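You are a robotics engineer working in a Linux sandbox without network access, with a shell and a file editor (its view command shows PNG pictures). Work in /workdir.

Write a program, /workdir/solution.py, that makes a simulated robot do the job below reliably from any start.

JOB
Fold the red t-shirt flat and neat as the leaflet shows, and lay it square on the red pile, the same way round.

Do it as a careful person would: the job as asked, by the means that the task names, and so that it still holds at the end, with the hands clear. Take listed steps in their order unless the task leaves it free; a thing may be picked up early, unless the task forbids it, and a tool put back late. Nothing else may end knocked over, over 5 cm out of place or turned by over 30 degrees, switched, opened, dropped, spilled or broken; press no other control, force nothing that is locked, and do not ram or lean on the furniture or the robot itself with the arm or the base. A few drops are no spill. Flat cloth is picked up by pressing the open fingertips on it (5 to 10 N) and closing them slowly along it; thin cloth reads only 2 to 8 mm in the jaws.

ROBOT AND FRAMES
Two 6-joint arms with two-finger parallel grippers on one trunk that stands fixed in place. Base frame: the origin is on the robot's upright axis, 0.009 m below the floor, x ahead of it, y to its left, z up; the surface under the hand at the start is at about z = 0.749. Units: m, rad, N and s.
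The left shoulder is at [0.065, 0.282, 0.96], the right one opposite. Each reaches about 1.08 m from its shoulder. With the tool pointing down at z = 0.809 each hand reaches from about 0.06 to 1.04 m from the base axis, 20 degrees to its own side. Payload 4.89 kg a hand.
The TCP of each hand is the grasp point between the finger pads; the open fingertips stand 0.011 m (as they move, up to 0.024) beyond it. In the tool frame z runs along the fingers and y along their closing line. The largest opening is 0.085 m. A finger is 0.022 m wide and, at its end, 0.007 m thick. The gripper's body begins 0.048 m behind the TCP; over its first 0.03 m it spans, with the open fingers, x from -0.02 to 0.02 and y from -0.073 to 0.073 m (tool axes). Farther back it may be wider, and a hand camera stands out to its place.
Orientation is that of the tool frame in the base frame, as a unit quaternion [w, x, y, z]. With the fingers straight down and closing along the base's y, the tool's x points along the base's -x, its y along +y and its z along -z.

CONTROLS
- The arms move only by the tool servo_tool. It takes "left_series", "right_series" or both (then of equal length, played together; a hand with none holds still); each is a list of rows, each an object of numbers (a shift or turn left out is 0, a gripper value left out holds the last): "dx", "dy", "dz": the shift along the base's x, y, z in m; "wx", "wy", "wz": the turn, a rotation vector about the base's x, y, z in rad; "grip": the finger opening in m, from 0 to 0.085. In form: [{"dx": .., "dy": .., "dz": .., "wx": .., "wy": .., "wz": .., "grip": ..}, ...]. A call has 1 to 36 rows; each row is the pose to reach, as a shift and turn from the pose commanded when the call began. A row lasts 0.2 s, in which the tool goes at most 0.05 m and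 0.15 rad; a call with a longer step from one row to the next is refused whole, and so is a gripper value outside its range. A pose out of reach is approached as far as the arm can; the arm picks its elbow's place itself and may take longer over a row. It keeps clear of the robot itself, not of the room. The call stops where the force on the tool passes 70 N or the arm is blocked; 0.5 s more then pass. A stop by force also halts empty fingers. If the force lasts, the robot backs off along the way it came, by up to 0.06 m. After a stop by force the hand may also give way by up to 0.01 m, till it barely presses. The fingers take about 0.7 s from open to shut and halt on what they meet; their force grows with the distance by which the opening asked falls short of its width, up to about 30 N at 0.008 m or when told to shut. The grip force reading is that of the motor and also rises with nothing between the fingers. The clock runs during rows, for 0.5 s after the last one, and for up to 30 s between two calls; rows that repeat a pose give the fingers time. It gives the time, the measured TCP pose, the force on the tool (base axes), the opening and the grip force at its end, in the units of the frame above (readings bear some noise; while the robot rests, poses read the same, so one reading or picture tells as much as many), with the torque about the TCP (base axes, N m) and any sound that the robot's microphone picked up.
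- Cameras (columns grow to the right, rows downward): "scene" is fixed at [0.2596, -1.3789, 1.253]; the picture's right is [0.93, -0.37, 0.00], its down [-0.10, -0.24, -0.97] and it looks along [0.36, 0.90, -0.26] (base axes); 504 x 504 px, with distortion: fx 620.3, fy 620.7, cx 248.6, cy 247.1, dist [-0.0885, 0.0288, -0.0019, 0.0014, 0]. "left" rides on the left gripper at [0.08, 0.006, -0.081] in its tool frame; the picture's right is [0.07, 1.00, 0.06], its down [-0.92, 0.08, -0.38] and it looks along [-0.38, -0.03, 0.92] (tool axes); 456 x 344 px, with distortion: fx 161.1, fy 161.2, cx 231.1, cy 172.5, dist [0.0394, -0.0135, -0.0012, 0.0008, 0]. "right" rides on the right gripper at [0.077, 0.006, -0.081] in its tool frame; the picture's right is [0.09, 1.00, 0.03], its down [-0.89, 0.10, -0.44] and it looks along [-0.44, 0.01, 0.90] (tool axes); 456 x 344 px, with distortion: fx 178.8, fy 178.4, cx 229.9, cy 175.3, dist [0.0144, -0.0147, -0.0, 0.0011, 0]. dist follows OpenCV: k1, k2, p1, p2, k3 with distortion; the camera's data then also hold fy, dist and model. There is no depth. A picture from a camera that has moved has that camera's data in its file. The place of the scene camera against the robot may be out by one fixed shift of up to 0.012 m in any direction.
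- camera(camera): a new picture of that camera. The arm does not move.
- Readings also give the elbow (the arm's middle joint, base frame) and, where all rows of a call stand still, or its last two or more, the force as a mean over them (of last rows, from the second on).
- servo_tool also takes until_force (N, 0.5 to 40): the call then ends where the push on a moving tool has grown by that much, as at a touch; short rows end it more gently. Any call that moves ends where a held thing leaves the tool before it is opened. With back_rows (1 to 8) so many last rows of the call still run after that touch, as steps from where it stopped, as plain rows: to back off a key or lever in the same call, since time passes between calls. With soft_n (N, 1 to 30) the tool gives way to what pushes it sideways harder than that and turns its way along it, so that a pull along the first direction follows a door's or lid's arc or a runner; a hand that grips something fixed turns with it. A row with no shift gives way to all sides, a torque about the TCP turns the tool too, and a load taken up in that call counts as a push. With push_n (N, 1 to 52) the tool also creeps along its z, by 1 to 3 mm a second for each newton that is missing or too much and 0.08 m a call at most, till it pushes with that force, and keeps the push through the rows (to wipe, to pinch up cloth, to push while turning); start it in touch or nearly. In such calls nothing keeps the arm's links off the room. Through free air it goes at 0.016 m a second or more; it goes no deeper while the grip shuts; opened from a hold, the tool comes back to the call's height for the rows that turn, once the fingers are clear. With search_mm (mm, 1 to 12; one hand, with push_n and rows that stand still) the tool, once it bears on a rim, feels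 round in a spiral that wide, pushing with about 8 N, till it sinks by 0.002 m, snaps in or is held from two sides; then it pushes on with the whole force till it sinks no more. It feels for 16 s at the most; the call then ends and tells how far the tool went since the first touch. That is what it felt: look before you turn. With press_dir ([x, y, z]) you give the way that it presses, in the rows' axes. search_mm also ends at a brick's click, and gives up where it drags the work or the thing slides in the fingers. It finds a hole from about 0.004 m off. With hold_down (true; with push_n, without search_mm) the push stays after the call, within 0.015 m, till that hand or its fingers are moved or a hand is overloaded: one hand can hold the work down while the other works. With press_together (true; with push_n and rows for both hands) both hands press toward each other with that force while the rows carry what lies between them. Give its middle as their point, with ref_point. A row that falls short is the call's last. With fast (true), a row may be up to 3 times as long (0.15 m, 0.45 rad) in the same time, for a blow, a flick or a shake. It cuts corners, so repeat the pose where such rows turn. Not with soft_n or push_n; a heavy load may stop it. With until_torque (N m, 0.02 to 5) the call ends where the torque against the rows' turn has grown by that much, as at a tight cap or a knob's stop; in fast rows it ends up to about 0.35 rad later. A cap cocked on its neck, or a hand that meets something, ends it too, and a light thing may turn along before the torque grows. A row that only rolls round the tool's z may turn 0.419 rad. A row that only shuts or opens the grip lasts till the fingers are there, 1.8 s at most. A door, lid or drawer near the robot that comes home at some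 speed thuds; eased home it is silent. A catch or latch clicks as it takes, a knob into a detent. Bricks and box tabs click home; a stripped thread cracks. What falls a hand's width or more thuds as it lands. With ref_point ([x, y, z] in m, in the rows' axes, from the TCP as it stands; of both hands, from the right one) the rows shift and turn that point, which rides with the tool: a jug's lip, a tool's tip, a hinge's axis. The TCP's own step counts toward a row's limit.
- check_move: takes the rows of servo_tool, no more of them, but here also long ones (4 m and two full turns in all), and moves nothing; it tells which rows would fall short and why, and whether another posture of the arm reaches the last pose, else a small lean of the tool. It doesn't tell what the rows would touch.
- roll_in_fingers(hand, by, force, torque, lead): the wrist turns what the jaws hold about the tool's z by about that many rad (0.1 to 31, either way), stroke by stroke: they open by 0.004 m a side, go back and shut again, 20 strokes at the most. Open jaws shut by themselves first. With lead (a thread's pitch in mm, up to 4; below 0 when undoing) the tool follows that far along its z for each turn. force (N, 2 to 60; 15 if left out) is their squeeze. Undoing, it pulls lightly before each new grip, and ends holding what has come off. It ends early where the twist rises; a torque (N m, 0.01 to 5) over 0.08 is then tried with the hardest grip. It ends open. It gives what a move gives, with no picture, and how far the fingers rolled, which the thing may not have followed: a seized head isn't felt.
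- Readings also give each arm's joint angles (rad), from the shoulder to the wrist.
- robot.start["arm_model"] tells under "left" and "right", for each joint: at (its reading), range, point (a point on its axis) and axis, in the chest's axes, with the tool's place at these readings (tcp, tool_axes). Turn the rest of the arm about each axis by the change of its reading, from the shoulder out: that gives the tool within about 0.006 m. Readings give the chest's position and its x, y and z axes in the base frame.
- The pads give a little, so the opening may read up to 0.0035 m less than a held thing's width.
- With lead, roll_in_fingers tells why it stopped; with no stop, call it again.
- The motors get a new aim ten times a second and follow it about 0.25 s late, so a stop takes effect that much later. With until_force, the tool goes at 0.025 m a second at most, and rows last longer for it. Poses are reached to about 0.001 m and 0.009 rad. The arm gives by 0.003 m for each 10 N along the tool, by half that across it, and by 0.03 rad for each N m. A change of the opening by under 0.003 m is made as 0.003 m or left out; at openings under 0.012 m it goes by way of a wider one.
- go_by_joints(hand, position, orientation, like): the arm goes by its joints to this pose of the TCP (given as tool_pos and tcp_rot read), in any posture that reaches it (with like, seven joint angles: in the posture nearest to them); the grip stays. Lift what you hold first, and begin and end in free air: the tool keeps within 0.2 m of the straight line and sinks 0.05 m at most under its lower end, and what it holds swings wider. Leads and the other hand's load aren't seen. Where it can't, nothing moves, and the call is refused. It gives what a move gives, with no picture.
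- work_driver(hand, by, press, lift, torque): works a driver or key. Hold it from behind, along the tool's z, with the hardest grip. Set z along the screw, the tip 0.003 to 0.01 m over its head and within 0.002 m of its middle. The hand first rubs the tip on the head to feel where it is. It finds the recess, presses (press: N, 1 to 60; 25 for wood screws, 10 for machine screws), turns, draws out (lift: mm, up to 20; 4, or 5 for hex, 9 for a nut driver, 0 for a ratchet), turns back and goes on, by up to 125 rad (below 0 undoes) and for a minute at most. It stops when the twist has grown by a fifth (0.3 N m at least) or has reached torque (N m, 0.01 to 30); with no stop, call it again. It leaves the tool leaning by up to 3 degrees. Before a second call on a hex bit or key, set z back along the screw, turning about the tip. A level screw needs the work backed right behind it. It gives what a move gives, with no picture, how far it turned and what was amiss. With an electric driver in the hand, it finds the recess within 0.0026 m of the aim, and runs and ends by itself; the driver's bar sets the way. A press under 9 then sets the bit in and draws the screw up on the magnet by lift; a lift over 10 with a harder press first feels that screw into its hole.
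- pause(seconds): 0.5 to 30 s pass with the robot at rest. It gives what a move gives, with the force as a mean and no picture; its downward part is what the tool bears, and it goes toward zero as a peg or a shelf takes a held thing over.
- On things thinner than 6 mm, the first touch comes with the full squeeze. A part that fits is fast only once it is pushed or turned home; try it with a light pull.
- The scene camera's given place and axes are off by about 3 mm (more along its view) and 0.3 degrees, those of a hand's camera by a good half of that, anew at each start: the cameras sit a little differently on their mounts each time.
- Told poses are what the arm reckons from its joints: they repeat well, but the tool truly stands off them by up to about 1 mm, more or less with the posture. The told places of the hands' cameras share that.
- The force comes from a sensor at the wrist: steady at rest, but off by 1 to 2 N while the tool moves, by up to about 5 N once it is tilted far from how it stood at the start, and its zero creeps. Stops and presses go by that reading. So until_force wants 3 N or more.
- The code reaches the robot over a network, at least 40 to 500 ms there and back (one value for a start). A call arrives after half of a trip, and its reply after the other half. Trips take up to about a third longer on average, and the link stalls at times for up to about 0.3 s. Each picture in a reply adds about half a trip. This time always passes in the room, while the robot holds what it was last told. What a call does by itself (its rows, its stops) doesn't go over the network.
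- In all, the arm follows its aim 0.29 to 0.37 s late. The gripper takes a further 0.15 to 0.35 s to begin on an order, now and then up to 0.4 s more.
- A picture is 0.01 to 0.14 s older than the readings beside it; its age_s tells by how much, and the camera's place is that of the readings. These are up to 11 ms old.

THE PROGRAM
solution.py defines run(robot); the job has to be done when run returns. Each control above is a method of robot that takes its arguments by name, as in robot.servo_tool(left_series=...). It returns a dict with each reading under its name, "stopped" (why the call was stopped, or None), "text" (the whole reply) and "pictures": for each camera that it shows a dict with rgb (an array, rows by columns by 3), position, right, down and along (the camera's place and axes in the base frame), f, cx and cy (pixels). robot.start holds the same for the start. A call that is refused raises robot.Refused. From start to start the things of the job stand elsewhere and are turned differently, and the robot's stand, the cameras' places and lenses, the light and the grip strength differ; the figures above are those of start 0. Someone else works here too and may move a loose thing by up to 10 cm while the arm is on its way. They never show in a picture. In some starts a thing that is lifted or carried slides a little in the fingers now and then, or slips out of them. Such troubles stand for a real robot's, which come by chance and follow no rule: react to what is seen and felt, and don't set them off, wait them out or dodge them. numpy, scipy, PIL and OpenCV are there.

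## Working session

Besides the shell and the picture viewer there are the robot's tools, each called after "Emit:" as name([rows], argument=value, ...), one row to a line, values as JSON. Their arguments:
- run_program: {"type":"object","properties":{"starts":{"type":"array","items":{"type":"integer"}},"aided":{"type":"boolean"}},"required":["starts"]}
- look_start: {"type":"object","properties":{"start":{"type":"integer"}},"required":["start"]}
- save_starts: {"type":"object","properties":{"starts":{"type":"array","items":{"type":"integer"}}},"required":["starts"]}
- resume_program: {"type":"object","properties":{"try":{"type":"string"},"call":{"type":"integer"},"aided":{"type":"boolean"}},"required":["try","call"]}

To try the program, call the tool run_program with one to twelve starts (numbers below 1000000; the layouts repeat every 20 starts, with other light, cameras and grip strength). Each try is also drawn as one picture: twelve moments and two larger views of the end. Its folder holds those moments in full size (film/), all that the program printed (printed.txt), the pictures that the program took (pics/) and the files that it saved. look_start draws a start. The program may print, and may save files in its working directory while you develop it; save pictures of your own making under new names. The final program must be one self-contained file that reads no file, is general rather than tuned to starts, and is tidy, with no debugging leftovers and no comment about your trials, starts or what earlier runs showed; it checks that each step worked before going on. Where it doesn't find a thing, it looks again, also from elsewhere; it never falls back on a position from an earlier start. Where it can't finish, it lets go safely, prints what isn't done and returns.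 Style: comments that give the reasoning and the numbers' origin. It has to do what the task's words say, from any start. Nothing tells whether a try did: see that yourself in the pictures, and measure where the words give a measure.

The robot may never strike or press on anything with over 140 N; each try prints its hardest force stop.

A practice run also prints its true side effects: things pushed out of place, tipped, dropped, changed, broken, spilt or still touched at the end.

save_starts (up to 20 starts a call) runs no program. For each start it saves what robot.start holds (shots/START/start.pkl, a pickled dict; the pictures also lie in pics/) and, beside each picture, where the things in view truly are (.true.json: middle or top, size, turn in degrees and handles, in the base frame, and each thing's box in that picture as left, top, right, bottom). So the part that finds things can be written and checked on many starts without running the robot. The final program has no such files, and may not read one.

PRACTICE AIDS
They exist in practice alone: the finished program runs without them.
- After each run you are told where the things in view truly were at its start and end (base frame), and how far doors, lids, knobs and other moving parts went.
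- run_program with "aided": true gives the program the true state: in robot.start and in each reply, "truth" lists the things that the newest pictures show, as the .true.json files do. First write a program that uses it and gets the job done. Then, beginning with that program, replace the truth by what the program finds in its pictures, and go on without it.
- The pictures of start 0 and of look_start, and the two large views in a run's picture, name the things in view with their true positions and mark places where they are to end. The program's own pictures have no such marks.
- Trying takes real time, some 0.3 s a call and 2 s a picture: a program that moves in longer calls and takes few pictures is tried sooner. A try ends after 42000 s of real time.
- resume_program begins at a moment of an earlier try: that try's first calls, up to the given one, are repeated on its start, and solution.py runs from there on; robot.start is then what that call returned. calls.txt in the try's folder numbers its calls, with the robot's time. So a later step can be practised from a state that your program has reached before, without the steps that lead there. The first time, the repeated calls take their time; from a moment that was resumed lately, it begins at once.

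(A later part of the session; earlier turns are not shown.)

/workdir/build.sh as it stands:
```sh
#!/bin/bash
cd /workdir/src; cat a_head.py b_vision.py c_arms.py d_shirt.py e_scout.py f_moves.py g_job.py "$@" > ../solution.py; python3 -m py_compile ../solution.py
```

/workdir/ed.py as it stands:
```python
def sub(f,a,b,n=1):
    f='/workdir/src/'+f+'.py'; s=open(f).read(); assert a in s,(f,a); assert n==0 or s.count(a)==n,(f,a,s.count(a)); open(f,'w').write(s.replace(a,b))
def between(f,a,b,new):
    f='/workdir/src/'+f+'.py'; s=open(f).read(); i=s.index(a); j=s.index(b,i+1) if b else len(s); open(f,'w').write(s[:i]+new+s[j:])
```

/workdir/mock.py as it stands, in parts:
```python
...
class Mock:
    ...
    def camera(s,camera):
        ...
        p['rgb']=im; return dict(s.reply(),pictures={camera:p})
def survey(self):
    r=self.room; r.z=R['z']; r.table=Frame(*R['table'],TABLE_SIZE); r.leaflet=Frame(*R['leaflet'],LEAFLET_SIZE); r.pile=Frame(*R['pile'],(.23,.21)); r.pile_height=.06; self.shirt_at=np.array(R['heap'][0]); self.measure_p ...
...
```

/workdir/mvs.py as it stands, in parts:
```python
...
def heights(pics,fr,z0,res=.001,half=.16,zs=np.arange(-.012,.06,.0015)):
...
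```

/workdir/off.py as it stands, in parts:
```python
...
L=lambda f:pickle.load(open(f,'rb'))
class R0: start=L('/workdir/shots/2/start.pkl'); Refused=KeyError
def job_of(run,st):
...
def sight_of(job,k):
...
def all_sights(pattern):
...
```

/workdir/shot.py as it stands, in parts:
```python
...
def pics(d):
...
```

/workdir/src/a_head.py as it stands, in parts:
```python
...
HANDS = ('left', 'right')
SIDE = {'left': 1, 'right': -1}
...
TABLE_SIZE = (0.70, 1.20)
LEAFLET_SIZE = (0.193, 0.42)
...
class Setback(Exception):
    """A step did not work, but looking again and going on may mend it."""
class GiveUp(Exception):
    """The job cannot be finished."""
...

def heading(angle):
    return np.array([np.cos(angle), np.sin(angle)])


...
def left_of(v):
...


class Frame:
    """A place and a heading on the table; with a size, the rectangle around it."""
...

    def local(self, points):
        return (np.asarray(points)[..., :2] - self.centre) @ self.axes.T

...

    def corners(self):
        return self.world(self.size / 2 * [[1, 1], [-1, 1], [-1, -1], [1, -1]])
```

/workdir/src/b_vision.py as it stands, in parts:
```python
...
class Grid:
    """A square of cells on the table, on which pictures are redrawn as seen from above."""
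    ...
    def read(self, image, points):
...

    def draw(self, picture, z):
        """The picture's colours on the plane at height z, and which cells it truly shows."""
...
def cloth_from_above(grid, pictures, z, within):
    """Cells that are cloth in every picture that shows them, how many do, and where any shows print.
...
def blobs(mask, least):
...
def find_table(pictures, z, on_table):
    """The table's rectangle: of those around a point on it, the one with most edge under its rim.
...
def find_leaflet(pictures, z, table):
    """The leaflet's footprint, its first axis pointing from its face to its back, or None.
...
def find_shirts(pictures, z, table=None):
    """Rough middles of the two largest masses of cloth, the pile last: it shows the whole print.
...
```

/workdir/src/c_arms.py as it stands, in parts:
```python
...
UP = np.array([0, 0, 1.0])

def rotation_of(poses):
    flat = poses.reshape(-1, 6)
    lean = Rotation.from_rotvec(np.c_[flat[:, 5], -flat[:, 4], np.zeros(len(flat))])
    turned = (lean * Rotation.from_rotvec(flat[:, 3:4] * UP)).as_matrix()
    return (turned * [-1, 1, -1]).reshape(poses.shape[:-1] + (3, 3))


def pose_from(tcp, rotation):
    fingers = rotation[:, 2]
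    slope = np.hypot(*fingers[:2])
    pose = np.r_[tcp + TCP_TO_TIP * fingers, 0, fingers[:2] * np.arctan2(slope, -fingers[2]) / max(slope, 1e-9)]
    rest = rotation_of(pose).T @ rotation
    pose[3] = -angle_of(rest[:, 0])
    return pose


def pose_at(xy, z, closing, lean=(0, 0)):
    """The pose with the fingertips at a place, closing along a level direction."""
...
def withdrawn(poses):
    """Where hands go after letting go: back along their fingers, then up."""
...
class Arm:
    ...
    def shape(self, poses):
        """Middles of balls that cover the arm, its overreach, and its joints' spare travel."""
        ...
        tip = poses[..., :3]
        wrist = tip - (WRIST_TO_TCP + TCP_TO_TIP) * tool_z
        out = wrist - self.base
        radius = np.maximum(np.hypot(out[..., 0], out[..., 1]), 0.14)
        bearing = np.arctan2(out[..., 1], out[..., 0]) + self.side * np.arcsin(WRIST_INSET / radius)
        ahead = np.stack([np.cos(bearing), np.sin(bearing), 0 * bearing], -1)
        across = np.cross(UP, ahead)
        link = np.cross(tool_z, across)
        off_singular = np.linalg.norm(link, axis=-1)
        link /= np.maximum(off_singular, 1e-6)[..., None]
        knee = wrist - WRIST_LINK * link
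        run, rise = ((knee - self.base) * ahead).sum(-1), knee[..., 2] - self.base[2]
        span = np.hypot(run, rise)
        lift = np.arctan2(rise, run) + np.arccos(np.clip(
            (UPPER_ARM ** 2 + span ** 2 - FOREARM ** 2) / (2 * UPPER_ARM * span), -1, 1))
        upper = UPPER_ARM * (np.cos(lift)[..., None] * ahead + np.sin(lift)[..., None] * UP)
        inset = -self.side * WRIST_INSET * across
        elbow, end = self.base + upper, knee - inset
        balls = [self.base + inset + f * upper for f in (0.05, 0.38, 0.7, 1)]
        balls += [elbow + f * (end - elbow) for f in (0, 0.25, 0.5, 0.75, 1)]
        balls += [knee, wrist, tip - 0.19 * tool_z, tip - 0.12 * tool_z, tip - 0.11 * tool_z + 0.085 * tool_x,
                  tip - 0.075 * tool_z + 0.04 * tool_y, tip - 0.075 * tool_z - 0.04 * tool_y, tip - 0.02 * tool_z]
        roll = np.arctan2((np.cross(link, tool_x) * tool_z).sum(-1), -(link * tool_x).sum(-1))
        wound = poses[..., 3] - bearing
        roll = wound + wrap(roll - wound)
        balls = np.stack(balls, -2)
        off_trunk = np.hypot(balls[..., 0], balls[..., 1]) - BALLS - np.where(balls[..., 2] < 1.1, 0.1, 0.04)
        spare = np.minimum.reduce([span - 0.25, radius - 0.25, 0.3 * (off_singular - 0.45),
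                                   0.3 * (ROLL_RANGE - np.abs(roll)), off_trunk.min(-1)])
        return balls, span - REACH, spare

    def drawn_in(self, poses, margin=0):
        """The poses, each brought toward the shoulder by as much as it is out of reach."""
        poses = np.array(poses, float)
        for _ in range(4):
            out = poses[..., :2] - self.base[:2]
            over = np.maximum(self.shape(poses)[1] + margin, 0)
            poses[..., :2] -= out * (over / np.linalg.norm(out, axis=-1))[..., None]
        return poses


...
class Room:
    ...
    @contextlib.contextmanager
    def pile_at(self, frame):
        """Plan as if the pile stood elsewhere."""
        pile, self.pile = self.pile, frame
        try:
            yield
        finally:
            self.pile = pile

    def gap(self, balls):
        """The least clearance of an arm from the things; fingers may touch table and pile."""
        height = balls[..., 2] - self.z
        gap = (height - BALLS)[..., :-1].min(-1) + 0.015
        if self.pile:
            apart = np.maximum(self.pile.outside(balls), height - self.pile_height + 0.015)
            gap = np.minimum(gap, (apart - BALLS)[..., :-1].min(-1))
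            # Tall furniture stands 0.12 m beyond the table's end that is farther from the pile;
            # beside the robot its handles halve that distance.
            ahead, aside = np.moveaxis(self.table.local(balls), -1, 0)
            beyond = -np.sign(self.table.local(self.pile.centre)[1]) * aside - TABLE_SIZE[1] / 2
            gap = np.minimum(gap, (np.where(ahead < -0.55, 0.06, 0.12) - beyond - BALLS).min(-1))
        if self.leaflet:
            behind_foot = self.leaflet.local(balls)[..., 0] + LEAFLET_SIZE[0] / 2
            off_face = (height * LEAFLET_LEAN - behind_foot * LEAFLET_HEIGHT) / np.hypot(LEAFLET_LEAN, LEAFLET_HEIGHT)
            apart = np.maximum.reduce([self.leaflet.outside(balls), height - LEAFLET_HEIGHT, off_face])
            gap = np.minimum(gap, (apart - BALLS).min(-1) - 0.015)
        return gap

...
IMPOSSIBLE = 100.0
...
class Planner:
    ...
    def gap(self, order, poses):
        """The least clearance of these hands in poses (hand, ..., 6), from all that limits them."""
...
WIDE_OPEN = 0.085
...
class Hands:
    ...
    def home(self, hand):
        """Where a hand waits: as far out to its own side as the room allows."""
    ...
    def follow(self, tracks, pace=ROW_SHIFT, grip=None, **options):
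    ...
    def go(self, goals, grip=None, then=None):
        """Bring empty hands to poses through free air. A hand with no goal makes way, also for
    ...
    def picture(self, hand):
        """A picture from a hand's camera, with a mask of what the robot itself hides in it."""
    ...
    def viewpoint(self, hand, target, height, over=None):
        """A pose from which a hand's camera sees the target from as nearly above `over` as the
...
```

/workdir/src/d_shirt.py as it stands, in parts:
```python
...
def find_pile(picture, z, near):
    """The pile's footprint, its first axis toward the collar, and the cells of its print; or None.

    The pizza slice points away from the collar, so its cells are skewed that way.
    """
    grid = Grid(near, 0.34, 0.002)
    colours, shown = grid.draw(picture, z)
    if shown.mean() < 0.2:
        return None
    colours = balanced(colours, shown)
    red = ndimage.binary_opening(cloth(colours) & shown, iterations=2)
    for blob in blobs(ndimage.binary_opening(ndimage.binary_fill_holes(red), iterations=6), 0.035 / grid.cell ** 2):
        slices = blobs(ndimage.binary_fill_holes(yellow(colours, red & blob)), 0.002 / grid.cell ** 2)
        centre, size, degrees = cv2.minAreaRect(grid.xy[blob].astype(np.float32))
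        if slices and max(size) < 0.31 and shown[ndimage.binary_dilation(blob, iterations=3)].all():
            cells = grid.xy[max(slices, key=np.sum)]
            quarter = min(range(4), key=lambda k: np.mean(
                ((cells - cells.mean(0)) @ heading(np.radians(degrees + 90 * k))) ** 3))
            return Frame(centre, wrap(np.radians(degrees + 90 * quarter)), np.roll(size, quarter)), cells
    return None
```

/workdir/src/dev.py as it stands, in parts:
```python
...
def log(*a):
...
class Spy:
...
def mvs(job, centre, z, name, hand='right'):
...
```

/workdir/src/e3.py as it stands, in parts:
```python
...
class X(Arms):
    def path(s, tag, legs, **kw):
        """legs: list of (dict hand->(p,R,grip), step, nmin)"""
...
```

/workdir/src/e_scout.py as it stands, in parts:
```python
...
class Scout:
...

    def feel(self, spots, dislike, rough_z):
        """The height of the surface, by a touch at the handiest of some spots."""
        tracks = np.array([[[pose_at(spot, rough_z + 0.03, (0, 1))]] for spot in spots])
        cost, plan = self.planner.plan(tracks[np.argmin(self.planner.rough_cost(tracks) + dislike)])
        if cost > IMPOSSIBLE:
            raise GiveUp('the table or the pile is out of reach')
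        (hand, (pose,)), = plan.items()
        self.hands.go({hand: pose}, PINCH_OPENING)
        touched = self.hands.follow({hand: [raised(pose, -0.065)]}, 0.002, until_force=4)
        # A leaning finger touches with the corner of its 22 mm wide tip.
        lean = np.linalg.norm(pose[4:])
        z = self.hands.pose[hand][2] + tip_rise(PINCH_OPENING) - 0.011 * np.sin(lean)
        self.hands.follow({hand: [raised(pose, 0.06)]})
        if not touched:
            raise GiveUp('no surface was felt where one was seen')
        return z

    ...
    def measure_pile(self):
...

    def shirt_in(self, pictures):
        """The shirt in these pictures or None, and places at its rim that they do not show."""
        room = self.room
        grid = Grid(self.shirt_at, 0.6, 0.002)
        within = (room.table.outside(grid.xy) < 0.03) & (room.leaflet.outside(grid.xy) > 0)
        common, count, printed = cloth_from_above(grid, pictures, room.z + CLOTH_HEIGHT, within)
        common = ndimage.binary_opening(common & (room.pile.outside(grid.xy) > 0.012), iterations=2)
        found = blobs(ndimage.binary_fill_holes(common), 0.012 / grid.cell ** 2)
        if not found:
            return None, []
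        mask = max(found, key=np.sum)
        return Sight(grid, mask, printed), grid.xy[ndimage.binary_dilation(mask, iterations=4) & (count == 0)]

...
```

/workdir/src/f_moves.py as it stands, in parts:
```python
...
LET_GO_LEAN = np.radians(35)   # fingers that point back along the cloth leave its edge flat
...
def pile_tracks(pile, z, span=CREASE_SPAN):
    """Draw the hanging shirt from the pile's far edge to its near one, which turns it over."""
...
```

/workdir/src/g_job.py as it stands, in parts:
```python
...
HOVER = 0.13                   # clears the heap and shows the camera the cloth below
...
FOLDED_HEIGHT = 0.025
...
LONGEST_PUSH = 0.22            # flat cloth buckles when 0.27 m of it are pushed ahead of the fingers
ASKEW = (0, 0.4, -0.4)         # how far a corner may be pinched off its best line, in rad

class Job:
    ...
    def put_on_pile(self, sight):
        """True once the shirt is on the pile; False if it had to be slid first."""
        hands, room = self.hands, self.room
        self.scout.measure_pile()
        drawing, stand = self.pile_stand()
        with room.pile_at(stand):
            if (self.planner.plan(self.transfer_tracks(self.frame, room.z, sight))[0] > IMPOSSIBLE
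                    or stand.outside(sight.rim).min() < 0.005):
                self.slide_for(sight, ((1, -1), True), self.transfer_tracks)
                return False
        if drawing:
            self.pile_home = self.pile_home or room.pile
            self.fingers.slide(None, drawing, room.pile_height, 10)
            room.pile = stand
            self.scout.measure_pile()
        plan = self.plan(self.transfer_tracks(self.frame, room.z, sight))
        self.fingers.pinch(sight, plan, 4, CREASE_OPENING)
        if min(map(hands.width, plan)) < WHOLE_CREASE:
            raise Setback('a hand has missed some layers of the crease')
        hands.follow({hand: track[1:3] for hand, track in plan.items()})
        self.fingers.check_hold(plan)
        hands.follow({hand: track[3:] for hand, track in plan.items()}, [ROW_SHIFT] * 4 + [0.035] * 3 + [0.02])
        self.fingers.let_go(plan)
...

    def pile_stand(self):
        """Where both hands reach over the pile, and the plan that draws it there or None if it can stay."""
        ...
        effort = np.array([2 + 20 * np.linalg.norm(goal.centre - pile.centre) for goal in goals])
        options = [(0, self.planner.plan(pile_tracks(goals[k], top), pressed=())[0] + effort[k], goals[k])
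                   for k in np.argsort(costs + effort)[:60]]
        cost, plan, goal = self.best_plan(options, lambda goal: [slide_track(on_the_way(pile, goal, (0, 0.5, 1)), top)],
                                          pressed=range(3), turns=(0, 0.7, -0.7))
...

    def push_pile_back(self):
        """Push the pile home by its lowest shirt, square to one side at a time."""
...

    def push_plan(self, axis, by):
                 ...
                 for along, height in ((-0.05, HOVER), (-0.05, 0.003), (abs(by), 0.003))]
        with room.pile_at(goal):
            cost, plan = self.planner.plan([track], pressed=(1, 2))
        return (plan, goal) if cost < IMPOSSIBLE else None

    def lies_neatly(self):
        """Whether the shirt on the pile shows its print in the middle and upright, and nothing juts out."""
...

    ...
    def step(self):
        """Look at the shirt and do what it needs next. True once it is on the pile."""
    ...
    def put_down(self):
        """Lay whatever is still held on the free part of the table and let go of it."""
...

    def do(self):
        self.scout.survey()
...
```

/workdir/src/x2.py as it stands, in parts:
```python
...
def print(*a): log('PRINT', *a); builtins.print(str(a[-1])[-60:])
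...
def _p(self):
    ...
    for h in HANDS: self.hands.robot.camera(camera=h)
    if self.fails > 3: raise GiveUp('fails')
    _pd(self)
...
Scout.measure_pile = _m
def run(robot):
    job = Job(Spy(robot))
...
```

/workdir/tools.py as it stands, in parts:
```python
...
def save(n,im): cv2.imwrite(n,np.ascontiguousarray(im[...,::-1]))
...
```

View /workdir/v/a.png

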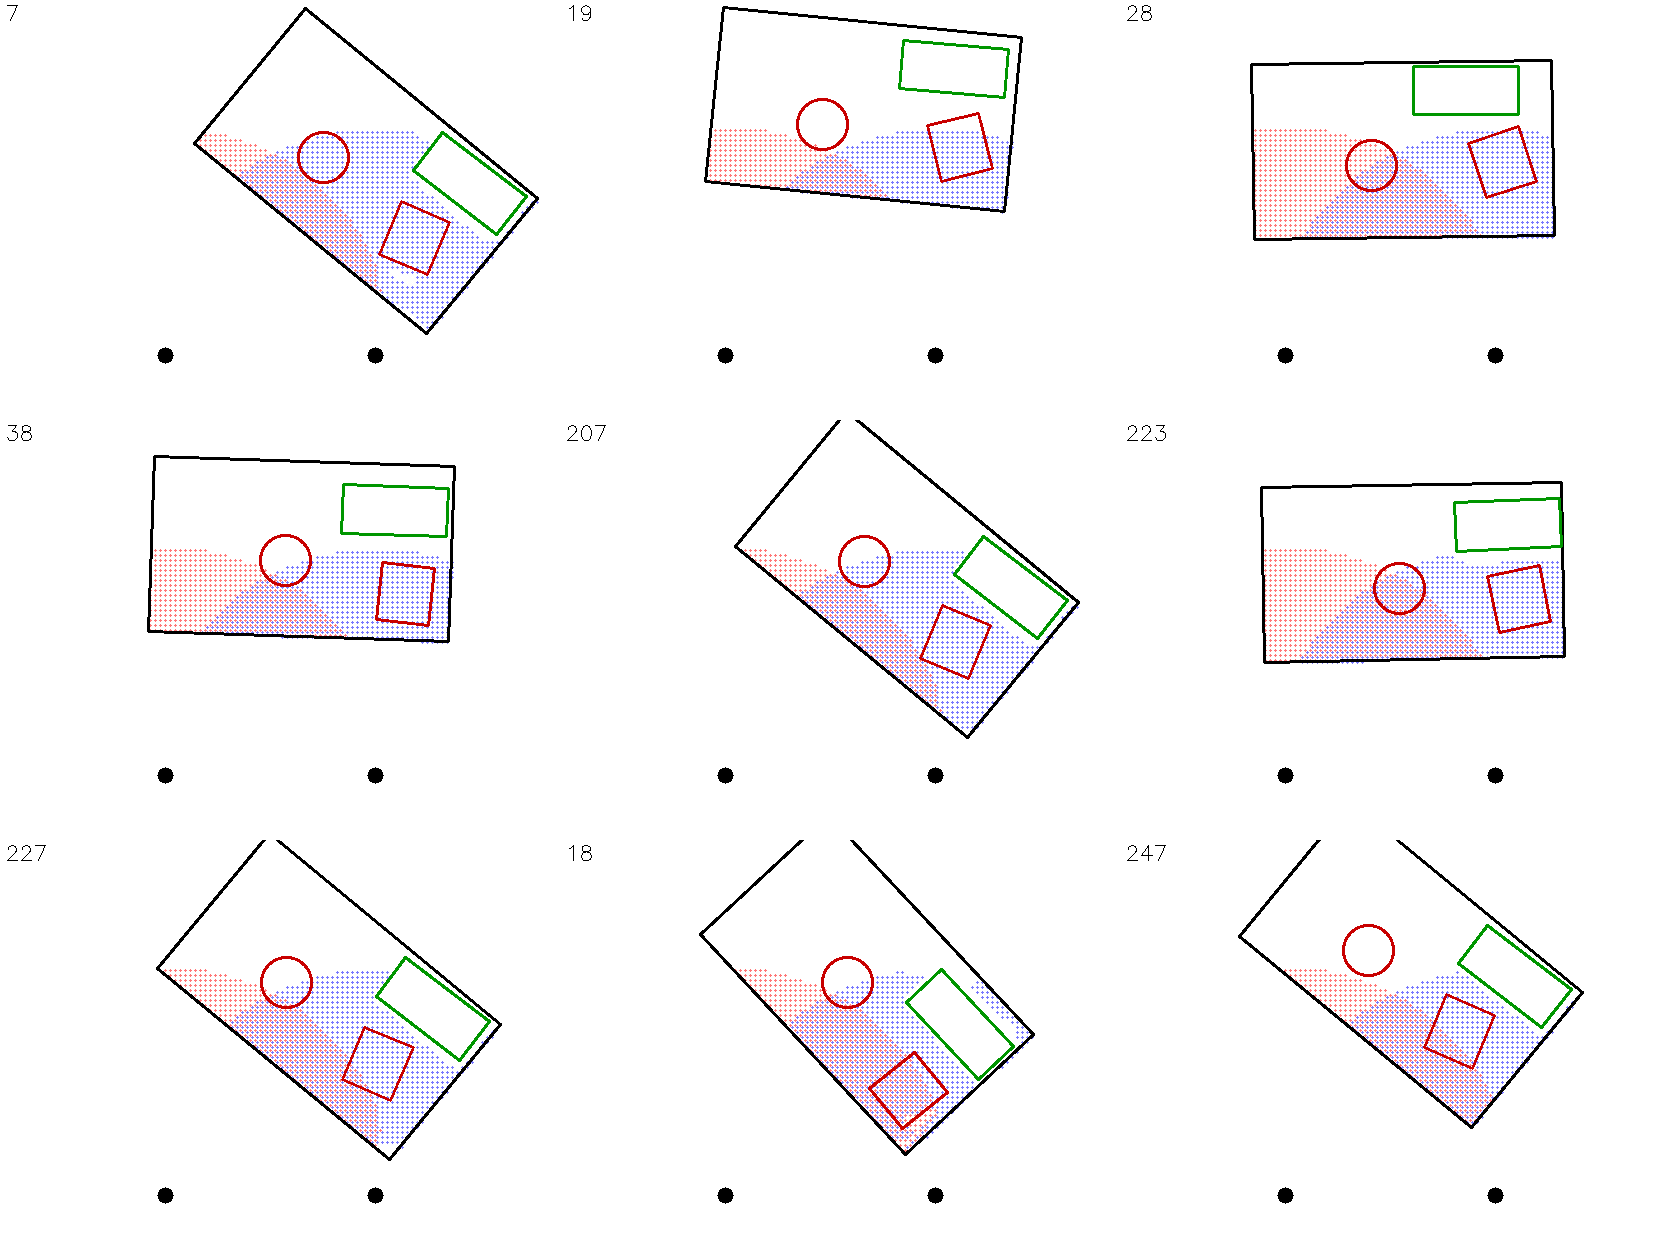

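```bash
cd /workdir && cp -r src src_bak3 && python3 - <<'E'
from ed import *
between('c_arms','    def pile_at(self, frame):','    def gap(self, balls):','''    def imagine(self, **things):
        """Plan as if these things stood otherwise."""
        known = dict(vars(self))
        vars(self).update(things)
        try:
            yield
        finally:
            vars(self).update(known)

''')
sub('g_job','with room.pile_at(stand):','with room.imagine(pile=stand):')
sub('g_job','''        with room.pile_at(goal):
''','''        # They pass just above the table, so they may set out from beyond its rim.
        with room.imagine(pile=goal, table=Frame(room.table.centre, room.table.angle, room.table.size + 0.2)):
''')
E
time python3 t_p2.py 7 38 207 19 28 223; ./build.sh dev.py x2.py; OMP_NUM_THREADS=1 python3 -m cProfile -o /tmp/p.out mock.py 2 | tail -3; python3 -c "
import pstats; pstats.Stats('/tmp/p.out').sort_stats('cumtime').print_stats(45)" | cut -c1-150 | tail -50
```

```text
7 [ 0.529 -0.576] -23 -> [ 0.509 -0.476] [('right', np.float64(43.0))] left over [ 0.057 -0.   ]
38 [ 0.786 -0.54 ] -6 -> [ 0.766 -0.3  ] [('right', np.float64(43.0)), ('right', np.float64(43.0)), ('right', np.float64(43.0))] left over [0. 0.]
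207 [ 0.594 -0.5  ] -23 -> [ 0.554 -0.44 ] [('left', np.float64(43.0))] left over [ 0.06 -0.  ]
19 [ 0.893 -0.518] 14 -> [ 0.853 -0.278] [('right', np.float64(43.0)), ('right', np.float64(43.0))] left over [-0.019  0.   ]
28 [ 0.833 -0.448] 18 -> [ 0.733 -0.368] [('left', np.float64(43.0)), ('right', np.float64(43.0))] left over [0. 0.]
223 [ 0.767 -0.515] 12 -> [ 0.687 -0.395] [('right', np.float64(43.0)), ('right', np.float64(43.0))] left over [0. 0.]
room 2 sim 204 awake 76 cpu 110 on pile [-0.123 -0.104] [0.118 0.103]
   List reduced from 2871 to 45 due to restriction <45>

   ncalls  tottime  percall  cumtime  percall filename:lineno(function)
    527/1    0.004    0.000  110.888  110.888 {built-in method builtins.exec}
        1    0.001    0.001  110.888  110.888 mock.py:1(<module>)
        1    0.000    0.000  110.278  110.278 /workdir/solution.py:1863(run)
        1    0.007    0.007  108.922  108.922 /workdir/solution.py:1765(do)
        6    0.000    0.000  108.614   18.102 /workdir/solution.py:1733(step)
        6    0.002    0.000  101.172   16.862 /workdir/solution.py:1829(g)
     2578    0.751    0.000   66.971    0.026 /workdir/solution.py:511(choices)
        7    0.015    0.002   65.540    9.363 /workdir/solution.py:1341(rough_costs)
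      169    0.006    0.000   63.650    0.377 /workdir/solution.py:547(rough_cost)
      338    0.080    0.000   63.639    0.188 /workdir/solution.py:542(alone)
        1    0.006    0.006   62.399   62.399 /workdir/solution.py:1540(lay_by_hem)
        1    0.007    0.007   61.683   61.683 /workdir/solution.py:1519(folding_places)
    21290    3.021    0.000   50.566    0.002 /workdir/solution.py:452(gap)
    64821    4.139    0.000   38.340    0.001 /workdir/solution.py:68(outside)
    44190   10.380    0.000   37.249    0.001 /workdir/solution.py:383(shape)
        1    0.011    0.011   35.186   35.186 /workdir/solution.py:1456(shake_out)
      185    0.038    0.000   31.519    0.170 /workdir/solution.py:553(plan)
   674939   30.874    0.000   30.874    0.000 {method 'reduce' of 'numpy.ufunc' objects}
     1077    0.391    0.000   27.998    0.026 /workdir/solution.py:580(together)
   132749   16.297    0.000   16.314    0.000 /workdir/solution.py:62(local)
    81253    0.046    0.000   16.253    0.000 {method 'max' of 'numpy.ndarray' objects}
    49187   14.039    0.000   15.198    0.000 /workdir/solution.py:339(rotation_of)
     7116    0.127    0.000   13.785    0.002 /workdir/solution.py:574(gap)
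        4    0.001    0.000   11.023    2.756 /workdir/solution.py:1350(best_plan)
    11571    7.598    0.001    8.572    0.001 /workdir/solution.py:428(gap_between)
     5314    0.247    0.000    7.757    0.001 /workdir/solution.py:418(drawn_in)
        6    0.001    0.000    7.048    1.175 /workdir/solution.py:1835(_s)
        6    0.001    0.000    7.043    1.174 /workdir/solution.py:1021(sight_shirt)
       33    0.026    0.001    6.745    0.204 /workdir/solution.py:712(go)
       26    0.001    0.000    6.228    0.240 /workdir/solution.py:782(look)
   174533    0.100    0.000    4.570    0.000 {method 'min' of 'numpy.ndarray' objects}
       12    0.010    0.001    2.724    0.227 /workdir/solution.py:1008(shirt_in)
        6    0.000    0.000    2.304    0.384 /workdir/solution.py:1245(pinch)
        6    0.000    0.000    2.171    0.362 /workdir/solution.py:1226(press)
       64    0.002    0.000    1.915    0.030 mock.py:104(play)
       64    0.012    0.000    1.913    0.030 /workdir/solution.py:672(play)
        1    0.000    0.000    1.844    1.844 /workdir/solution.py:1615(put_on_pile)


real	1m5.942s
user	1m4.991s
sys	0m0.835s
```

```bash
cd /workdir && python3 - <<'E'
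from ed import *
between('a_head','    def local(self, points):','    def corners(self):','''    def coordinates(self, points):
        points = np.asarray(points)
        x, y = points[..., 0] - self.centre[0], points[..., 1] - self.centre[1]
        return [x * axis[0] + y * axis[1] for axis in self.axes]

    def local(self, points):
        return np.stack(self.coordinates(points), -1)

    def world(self, points):
        return np.asarray(points) @ self.axes + self.centre

    def outside(self, points):
        """Distance of points from the rectangle, below zero within it."""
        x, y = (np.abs(part) - size / 2 for part, size in zip(self.coordinates(points), self.size))
        return np.where((x > 0) & (y > 0), np.sqrt(x * x + y * y), np.maximum(x, y))

''')
between('c_arms','def rotation_of(poses):','def pose_from','''def rotation_of(poses):
    """The tool's axes as columns: turned by the yaw while pointing down, then leaned."""
    yaw, lean = poses[..., 3], poses[..., 4:]
    angle = np.hypot(lean[..., :1], lean[..., 1:])
    fingers = np.concatenate([lean * np.sinc(angle / np.pi), -np.cos(angle)], -1)
    closing = np.stack([-np.sin(yaw), np.cos(yaw), 0 * yaw], -1)
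    closing -= dot(closing, fingers)[..., None] * (fingers - UP) / (1 + np.cos(angle))
    return np.stack([np.cross(closing, fingers), closing, fingers], -1)


''')
sub('a_head','def heading(angle):','''def dot(a, b):
    return np.einsum('...i,...i', a, b)


def heading(angle):''')
sub('c_arms','off_singular = np.linalg.norm(link, axis=-1)','off_singular = np.sqrt(dot(link, link))')
sub('c_arms','((knee - self.base) * ahead).sum(-1)','dot(knee - self.base, ahead)')
sub('c_arms','np.arctan2((np.cross(link, tool_x) * tool_z).sum(-1), -(link * tool_x).sum(-1))','np.arctan2(-dot(link, -tool_y), -dot(link, tool_x))'.replace('-dot(link, -tool_y)','-dot(link, tool_y)'))
sub('c_arms','np.moveaxis(self.table.local(balls), -1, 0)','self.table.coordinates(balls)')
sub('c_arms','self.leaflet.local(balls)[..., 0]','self.leaflet.coordinates(balls)[0]')
sub('c_arms','np.hypot(balls[..., 0], balls[..., 1])','np.sqrt(balls[..., 0] ** 2 + balls[..., 1] ** 2)')
sub('g_job','''        options = [(0, self.planner.plan(pile_tracks(goals[k], top), pressed=())[0] + effort[k], goals[k])
                   for k in np.argsort(costs + effort)[:60]]
''','''        options = [(self.planner.plan(pile_tracks(goals[k], top), pressed=())[0] + effort[k], goals[k])
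                   for k in np.argsort(costs + effort)[:60]]
        options = [(0, cost + 300 * self.left_over(goal), goal) for cost, goal in options if cost < IMPOSSIBLE]
''')
between('g_job','    def push_pile_back(self):','    def lies_neatly','''    def next_push(self, pile, home):
        """The plan that pushes the pile toward its home, square to one side, and where it then stands; or None."""
        room = self.room
        missing = pile.local(home.centre)
        for axis in np.argsort(-np.abs(missing)):
            way, by = np.sign(missing[axis]) * pile.axes[axis], min(abs(missing[axis]), 0.15)
            if by < 0.016:
                break
            goal = Frame(pile.centre + by * way, pile.angle, pile.size)
            # The fingers slant, which keeps the gripper off the shirt on top. They pass just
            # above the table, so they may set out from beyond its rim.
            side = pile.centre - home.size[axis] / 2 * way
            track = [pose_at(side + along * way, room.z + height, left_of(way), LET_GO_LEAN * way)
                     for along, height in ((-0.045, HOVER), (-0.045, 0.003), (by, 0.003))]
            with room.imagine(pile=goal, table=Frame(room.table.centre, room.table.angle, room.table.size + 0.2)):
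                cost, plan = self.planner.plan([track], pressed=(1, 2))
            if cost < IMPOSSIBLE:
                return plan, goal
        return None

    def left_over(self, stand):
        """How far from its present place the pile would end, if it were pushed back from a stand."""
        with self.room.imagine(pile_height=self.room.pile_height + FOLDED_HEIGHT):
            while push := self.next_push(stand, self.room.pile):
                stand = push[1]
        return np.linalg.norm(stand.centre - self.room.pile.centre)

    def push_pile_back(self):
        """Push the pile home by its lowest shirt."""
        hands, room = self.hands, self.room
        for _ in range(8):
            push = self.next_push(room.pile, self.pile_home)
            if not push:
                break
            plan, goal = push
            hands.go({hand: track[0] for hand, track in plan.items()}, WIDE_OPEN, plan)
            hands.follow({hand: track[1:] for hand, track in plan.items()}, [0.03, 0.012])
            hands.follow({hand: hands.arms[hand].drawn_in(withdrawn(hands.pose[hand])) for hand in plan})
            room.pile = goal
            self.scout.measure_pile()
        if np.linalg.norm(room.pile.centre - self.pile_home.centre) > 0.04:
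            raise GiveUp('the pile could not be pushed back to its place')

''')
E
cat > /tmp/cmp.py <<'E'
import numpy as np,pickle,sys
sys.path.insert(0,'/workdir')
A={};B={}
for d,G in (('src_bak3',A),('src',B)): exec(''.join(open(f'/workdir/{d}/{n}.py').read() for n in ('a_head','b_vision','c_arms')),G)
S0=pickle.load(open('/workdir/shots/2/start.pkl','rb'))
P=np.random.default_rng(0).uniform([.3,-.6,.75,-4,-1,-1],[1,.6,1.3,4,1,1],(1000,6))
print(np.abs(A['rotation_of'](P)-B['rotation_of'](P)).max(),np.abs(A['rotation_of'](P[0])-B['rotation_of'](P[0])).max())
print([np.abs(a-b).max() for a,b in zip(A['Arm']('left',S0).shape(P),B['Arm']('left',S0).shape(P))])
E
python3 /tmp/cmp.py; time python3 t_p2.py 7 38 207 19 28 223; ./build.sh dev.py x2.py; OMP_NUM_THREADS=1 python3 -m cProfile -o /tmp/p.out mock.py 2 | tail -3; python3 -c "
import pstats; pstats.Stats('/tmp/p.out').sort_stats('cumtime').print_stats(25)" | cut -c1-150 | tail -28
```

```text
4.440892098500626e-16 2.220446049250313e-16
[np.float64(1.7763568394002505e-15), np.float64(4.440892098500626e-16), np.float64(5.551115123125783e-16)]
7 [ 0.529 -0.576] -23 -> [ 0.589 -0.436] room 2 sim 204 awake 76 cpu 56 on pile [-0.123 -0.104] [0.118 0.103]
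   ncalls  tottime  percall  cumtime  percall filename:lineno(function)
    527/1    0.004    0.000   56.315   56.315 {built-in method builtins.exec}
        1    0.001    0.001   56.315   56.315 mock.py:1(<module>)
        1    0.000    0.000   55.757   55.757 /workdir/solution.py:1886(run)
        1    0.006    0.006   54.638   54.638 /workdir/solution.py:1788(do)
        6    0.000    0.000   54.378    9.063 /workdir/solution.py:1756(step)
        6    0.002    0.000   48.408    8.068 /workdir/solution.py:1852(g)
        1    0.006    0.006   28.086   28.086 /workdir/solution.py:1552(lay_by_hem)
        1    0.007    0.007   27.516   27.516 /workdir/solution.py:1531(folding_places)
      185    0.032    0.000   23.983    0.130 /workdir/solution.py:565(plan)
    44190    8.460    0.000   22.630    0.001 /workdir/solution.py:395(shape)
     1077    0.345    0.000   22.201    0.021 /workdir/solution.py:592(together)
        7    0.014    0.002   21.149    3.021 /workdir/solution.py:1353(rough_costs)
     2578    0.518    0.000   20.795    0.008 /workdir/solution.py:523(choices)
      169    0.005    0.000   19.211    0.114 /workdir/solution.py:559(rough_cost)
      338    0.091    0.000   19.201    0.057 /workdir/solution.py:554(alone)
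        1    0.011    0.011   17.512   17.512 /workdir/solution.py:1468(shake_out)
    21290    2.444    0.000   13.247    0.001 /workdir/solution.py:464(gap)
     7116    0.108    0.000    9.078    0.001 /workdir/solution.py:586(gap)
        4    0.001    0.000    8.515    2.129 /workdir/solution.py:1362(best_plan)
    11571    7.257    0.001    8.201    0.001 /workdir/solution.py:440(gap_between)
     5314    0.240    0.000    6.879    0.001 /workdir/solution.py:430(drawn_in)
   368533    6.587    0.000    6.587    0.000 {method 'reduce' of 'numpy.ufunc' objects}
       33    0.022    0.001    6.107    0.185 /workdir/solution.py:724(go)
    49187    2.079    0.000    5.679    0.000 /workdir/solution.py:348(rotation_of)

Traceback (most recent call last):
  File "/workdir/t_p2.py", line 13, in <module>
    m=r.pile.local(job.pile_home.centre); p=next(filter(None,(job.push_plan(a,m[a].clip(-.15,.15)) for a in np.argsort(-np.abs(m)) if abs(m[a])>.016)),None)
                                            ~~~~^^^^^^^^^^^^^^^^^^^^^^^^^^^^^^^^^^^^^^^^^^^^^^^^^^^^^^^^^^^^^^^^^^^^^^^^^^^^^^^^^^^^^^^^^^^^^^^^^^^^^^^^^^^^
  File "/workdir/t_p2.py", line 13, in <genexpr>
    m=r.pile.local(job.pile_home.centre); p=next(filter(None,(job.push_plan(a,m[a].clip(-.15,.15)) for a in np.argsort(-np.abs(m)) if abs(m[a])>.016)),None)
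                                                              ^^^^^^^^^^^^^
AttributeError: 'Job' object has no attribute 'push_plan'. Did you mean: 'best_plan'?

real	0m10.408s
user	0m10.400s
sys	0m0.183s
```

```bash
cd /workdir && python3 - <<'E'
from ed import *
between('e_scout','    def survey(self):','    def feel(self','''    def locate(self, pictures, overview):
        """Note where the table, the leaflet, the heap and the pile are. False if one is missing."""
        room = self.room
        shirts = find_shirts(pictures, room.z)
        if len(shirts) < 2:
            return False
        table = find_table([*pictures, overview], room.z, shirts[0])
        leaflet = find_leaflet([*pictures, overview], room.z, table)
        shirts = find_shirts(pictures, room.z, table)
        if len(shirts) < 2 or not leaflet:
            return False
        room.table, room.leaflet = table, leaflet
        self.shirt_at, room.pile = shirts[0], Frame(shirts[1], table.angle, (0.28, 0.28))
        return True

    def survey(self):
        """Look around from above the leaflet's height till all is found, then feel the heights."""
        hands, room = self.hands, self.room
        pictures = []
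        for ahead, aside in ((0.5, 0.22), (0.68, 0.25), (0.95, 0.3), (0.6, 0.6), (1.0, 0.0)):
            hands.go({hand: hands.viewpoint(hand, np.array([ahead, aside * SIDE[hand] - 0.1]), 0.65,
                                            np.array([0.65, 0.3 * SIDE[hand] - 0.05]))[1] for hand in HANDS}, WIDE_OPEN)
            pictures += [hands.picture(hand) for hand in HANDS]
            if len(pictures) > 4:
                overview = hands.robot.camera(camera='scene')['pictures']['scene']
                if self.locate(pictures, overview):
                    break
        else:
            raise GiveUp('the shirt, the pile and the leaflet were not all found')
        spots = room.spots(0.08)
        apart = np.linalg.norm(spots - self.shirt_at, axis=1)
        room.z = self.feel(spots[apart > 0.3], apart[apart > 0.3], room.z)
        self.locate(pictures, overview)
        room.pile_height = self.feel(room.pile.world([(0, 0), (-0.04, 0)]), [0, 0.1], room.z + room.pile_height) - room.z
        self.measure_pile()

''')
sub('e_scout',"raise GiveUp('no surface was felt","raise Setback('no surface was felt")
sub('e_scout','''    def shirt_in(self, pictures):''','''    def pile_has_moved(self, pictures):
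        """Whether the pictures show no cloth on an eighth of the pile's top, as after a shift of 3 cm."""
        room = self.room
        grid = Grid(room.pile.centre, 0.25, 0.004)
        common, count, _ = cloth_from_above(grid, pictures, room.z + room.pile_height, room.table.outside(grid.xy) < 0)
        return ((count > 0) & ~common)[room.pile.outside(grid.xy) < 0].mean() > 1 / 8

    def shirt_in(self, pictures):''')
sub('e_scout','''        for _ in range(4):
            sight, unseen = self.shirt_in(pictures)
''','''        if self.pile_has_moved(pictures):
            self.measure_pile()
        for _ in range(4):
            sight, unseen = self.shirt_in(pictures)
''')
sub('d_shirt','''    for blob in blobs(ndimage.binary_opening(ndimage.binary_fill_holes(red), iterations=6), 0.035 / grid.cell ** 2):
''','''    found = blobs(ndimage.binary_opening(ndimage.binary_fill_holes(red), iterations=6), 0.035 / grid.cell ** 2)
    for blob in sorted(found, key=lambda blob: np.linalg.norm(grid.xy[blob].mean(0) - near))[:1]:
''')
E
cat > t_p2.py <<'E'
exec(open('/workdir/off.py').read())
def job_room(i):
    job=Job(R0); R=L('rooms.pkl')[i]; r=job.room; r.z=R['z']; r.table=Frame(*R['table'],TABLE_SIZE); r.leaflet=Frame(*R['leaflet'],LEAFLET_SIZE); r.pile=Frame(*R['pile'],(.226,.206)); r.pile_height=.06; return job
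if __name__=='__main__':
  for i in map(int,sys.argv[1:]):
    job=job_room(i); r=job.room
    try: plan,goal=job.pile_stand()
    except GiveUp as e: print(i,e); continue
    if not plan: print(i,'stays'); continue
    print(i,r.pile.centre,round(np.degrees(goal.angle)),'->',goal.centre,job.left_over(goal).round(3))
E
cat > /tmp/t.py <<'E'
exec(open('/workdir/off.py').read())
for name,job,s in all_sights('runs/027*/pk/*.sight'):
    room=job.room
    grid = Grid(room.pile.centre, 0.25, 0.004)
    common, count, _ = cloth_from_above(grid, job.pics, room.z + room.pile_height, room.table.outside(grid.xy) < 0)
    top=room.pile.outside(grid.xy) < 0
    print(name,((count > 0) & ~common)[top].mean().round(2),(count>0)[top].mean().round(1),end=' | ')
E
export OMP_NUM_THREADS=1; python3 /tmp/t.py & python3 t_p2.py 7 38 207 19 28 223 > /tmp/o; wait; cat /tmp/o; cat t_fit.py
```

```text
027/300:24 0.31 1.0 | 027/300:42 0.1 0.7 | 027/300:59 0.19 1.0 | 027/300:75 0.19 1.0 | 027/300:91 0.19 1.0 | 027/300:107 0.49 1.0 | 027/300:133 0.69 1.0 | 027/300:152 0.69 1.0 | 027/304:24 0.13 0.9 | 027/304:42 0.15 1.0 | 027/304:59 0.15 1.0 | 027/304:75 0.16 1.0 | 027/304:91 0.15 1.0 | 027/304:107 0.16 1.0 | 027/305:24 0.22 1.0 | 027/305:45 0.23 1.0 | 027/305:63 0.19 1.0 | 027/305:80 0.2 1.0 | 027/305:96 0.2 1.0 | 027/305:112 0.2 1.0 | 027/305:126 0.2 1.0 | 027/305:140 0.21 1.0 | 027/305:156 0.17 1.0 | 027/305:171 0.14 0.7 | 027/306:24 0.2 1.0 | 027/306:42 0.07 0.4 | 027/306:59 0.2 1.0 | 027/306:72 0.06 0.4 | 027/306:90 0.07 0.4 | 027/306:107 0.16 1.0 | 027/306:120 0.2 1.0 | 027/306:138 0.08 0.5 | 027/306:155 0.2 1.0 | 027/306:171 0.2 1.0 | 027/306:187 0.2 1.0 | 027/306:200 0.2 1.0 | 027/306:216 0.2 1.0 | 027/306:235 0.2 1.0 | 027/309:24 0.13 1.0 | 027/309:42 0.14 1.0 | 027/309:59 0.14 1.0 | 027/309:75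 0.15 1.0 | 027/309:91 0.14 1.0 | 027/309:104 0.13 1.0 | 027/309:120 0.09 0.6 | 027/314:24 0.15 1.0 | 027/314:42 0.03 0.4 | 027/314:59 0.13 1.0 | 027/314:77 0.1 0.8 | 027/314:95 0.09 0.8 | 027/314:112 0.13 1.0 | 027/314:129 0.13 1.0 | 027/314:145 0.14 1.0 | 027/314:161 0.13 1.0 | 027/314:175 0.16 1.0 | 027/314:191 0.09 0.5 | 7 [ 0.529 -0.576] -23 -> [ 0.589 -0.436] 0.002
38 [ 0.786 -0.54 ] -6 -> [ 0.766 -0.3  ] 0.0
207 [ 0.594 -0.5  ] -23 -> [ 0.634 -0.4  ] 0.002
19 [ 0.893 -0.518] 14 -> [ 0.853 -0.298] 0.014
28 [ 0.833 -0.448] 18 -> [ 0.733 -0.368] 0.0
223 [ 0.767 -0.515] 12 -> [ 0.687 -0.395] 0.0
exec(open('/workdir/off.py').read())
ims=[]
for f in sys.argv[1:]:
  for name,job,s in all_sights(f):
    h=s.hem()
    if h is None or s.area<.11: continue
    ly=Frame(h.mean(0),angle_of(h[1]-h[0])+np.pi/2); fr,m=s.fit(OUTLINE,Frame(ly.world((TOP,0)),ly.angle))
    z=job.room.z; c=s.centre; half=.36; res=half/110; A=dict(x0=c[0]-half,x1=c[0]+half,y0=c[1]-half,y1=c[1]+half,res=res)
    im=tools.ortho(job.pics[-1],z+.005,**A); px=lambda q:np.stack([(A['y1']-np.array(q)[...,1])/res,(A['x1']-np.array(q)[...,0])/res],-1).round().astype(int)
    for q in px(fr.world(OUTLINE[::3])): cv2.circle(im,tuple(q),0,(0,255,0))
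    for j,q in enumerate(job.truth['own_corners']+[job.truth['neck']]): cv2.circle(im,tuple(px(q)),2,(0,0,255),-1)
    up,ac=ly.local(s.letters).T
    cv2.putText(im,f'{name} {m*1000:.0f} L{((np.abs(up-TOP)<.03)&(np.abs(np.abs(ac)-.05)<.02)).sum()}',(3,14),0,.45,(255,255,0),1); ims.append(im)
tools.save('v/a.png',tools.grid(ims,8))
```

```bash
cd /workdir && cat > /tmp/t.py <<'E'
exec(open('/workdir/off.py').read())
ims=[]
for st,k in (('300',24),('300',59),('305',45),('304',24)):
    job=job_of('027',st); sight_of(job,k); room=job.room
    grid = Grid(room.pile.centre, 0.25, 0.002)
    print(room.pile_height)
    for p in job.pics[:3]:
        c,sh=grid.draw(p,room.z+room.pile_height); c=(c*sh[...,None]).astype('u1'); cv2.polylines(c,[((room.pile.corners()-grid.origin)/grid.cell).astype('i4')],True,(0,255,0)); ims.append(c)
    common, count, _ = cloth_from_above(grid, job.pics, room.z + room.pile_height, room.table.outside(grid.xy) < 0)
    ims.append(np.dstack([common*255]*3).astype('u1'))
tools.save('v/a.png',tools.grid(ims,4))
E
python3 /tmp/t.py
```

```text
0.060299952000239854
0.060299952000239854
0.058599999999999985
0.06010033599543996
```

View /workdir/v/a.png

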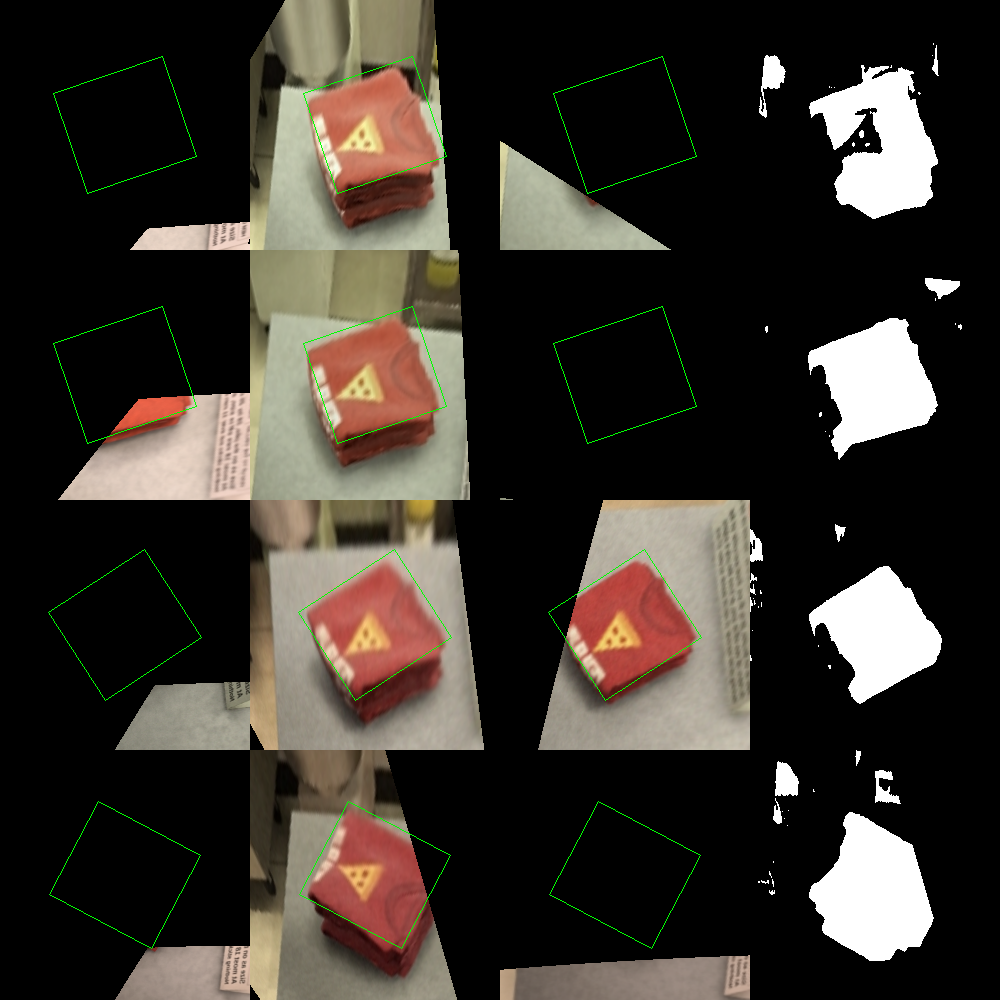

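```bash
cd /workdir && python3 - <<'E'
from ed import *
between('e_scout','    def pile_has_moved(self','    def shirt_in(','''    def pile_has_moved(self, pictures):
        """Whether half of the pile's pizza print is missing from its place, as after a shift of 3 cm."""
        room = self.room
        grid = Grid(room.pile.centre, 0.3, 0.004)
        _, count, printed = cloth_from_above(grid, pictures, room.z + room.pile_height, room.table.outside(grid.xy) < 0)
        return grid.read((count > 0) & ~printed[0], self.pile_print).mean() > 0.5

''')
between('g_job','    def do(self):',None,'''    def fold_and_stack(self):
        setbacks, upset = 0, False
        for _ in range(MOST_STEPS):
            try:
                if upset:
                    self.put_down()
                    upset = False
                if self.scout.pile_print is None:
                    self.scout.survey()
                if self.step():
                    return
            except Setback as setback:
                setbacks, upset = setbacks + 1, True
                if setbacks > MOST_SETBACKS:
                    raise
                print('Trying again:', setback)
        raise GiveUp('the shirt did not come out folded')

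    def rest(self):
        self.hands.go({hand: self.hands.home(hand) for hand in HANDS}, WIDE_OPEN)


def attempt(what, action):
    try:
        action()
    except (GiveUp, Setback) as why:
        print(f'Not done: {what} ({why}).')
        return False
    return True


def run(robot):
    job = Job(robot)
    if attempt('folding the shirt and laying it on the pile', job.fold_and_stack):
        print('The shirt lies folded on the pile.')
    else:
        attempt('laying down what was held', job.put_down)
    if job.pile_home:
        attempt('putting the pile back', job.push_pile_back)
    attempt('taking the hands away', job.rest)
''')
sub('g_job','ASKEW = (0','''MOST_STEPS = 40                # six steps do it if nothing goes wrong
MOST_SETBACKS = 12
ASKEW = (0''')
between('x2','def run(robot):',None,'''_rest = Job.rest
def _r(job):
    if job.room.pile_height > 0.075:
        job.hands.robot.camera(camera='scene')
        mvs(job, job.room.pile.centre, job.room.z + job.room.pile_height - FOLDED_HEIGHT, 'end')
    _rest(job)
Job.rest = _r
_run = run
def run(robot): _run(Spy(robot))
''')
sub('x2',"if self.fails > 3: raise GiveUp('fails')","if self.fails == 5: raise GiveUp('fails')")
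E
sed -i 's/ly.angle))$/ly.angle),job.room.table)/' t_fit.py
cat > /tmp/t.py <<'E'
exec(open('/workdir/off.py').read())
for name,job,s in all_sights('runs/027*/pk/*.sight'):
    room=job.room
    n=int([l for l in open(job.dir+'/log.txt') if l.startswith('pile')][0].split()[1])
    pr=find_pile(L(glob.glob(f'{job.dir}/pk/{n:03d}_*.pkl')[0]),room.z+room.pile_height-.005,room.pile.centre)[1]
    grid = Grid(room.pile.centre, 0.3, 0.004)
    common, count, printed = cloth_from_above(grid, job.pics, room.z + room.pile_height, room.table.outside(grid.xy) < 0)
    print(name[4:],grid.read((count > 0) & ~printed[0], pr).mean().round(2),end=' | ')
E
export OMP_NUM_THREADS=1; ./build.sh dev.py x2.py; python3 /tmp/t.py & python3 t_fit.py 'runs/027*/pk/*.sight' 'runs/025*/pk/*.sight'; wait
```

```text
300:24 0.87 | 300:42 0.59 | 300:59 0.56 | 300:75 0.58 | 300:91 0.46 | 300:107 0.54 | 300:133 1.0 | 300:152 1.0 | 304:24 0.24 | 304:42 0.15 | 304:59 0.14 | 304:75 0.12 | 304:91 0.17 | 304:107 0.15 | 305:24 0.1 | 305:45 0.11 | 305:63 0.05 | 305:80 0.07 | 305:96 0.04 | 305:112 0.07 | 305:126 0.05 | 305:140 0.1 | 305:156 0.12 | 305:171 0.09 | 306:24 0.36 | 306:42 0.2 | 306:59 0.24 | 306:72 0.11 | 306:90 0.22 | 306:107 0.14 | 306:120 0.27 | 306:138 0.31 | 306:155 0.27 | 306:171 0.28 | 306:187 0.35 | 306:200 0.27 | 306:216 0.31 | 306:235 0.34 | 309:24 0.09 | 309:42 0.07 | 309:59 0.08 | 309:75 0.07 | 309:91 0.08 | 309:104 0.04 | 309:120 0.06 | 314:24 0.12 | 314:42 0.0 | 314:59 0.11 | 314:77 0.24 | 314:95 0.25 | 314:112 0.33 | 314:129 0.08 | 314:145 0.12 | 314:161 0.06 | 314:175 0.13 | 314:191 0.27 | 
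```

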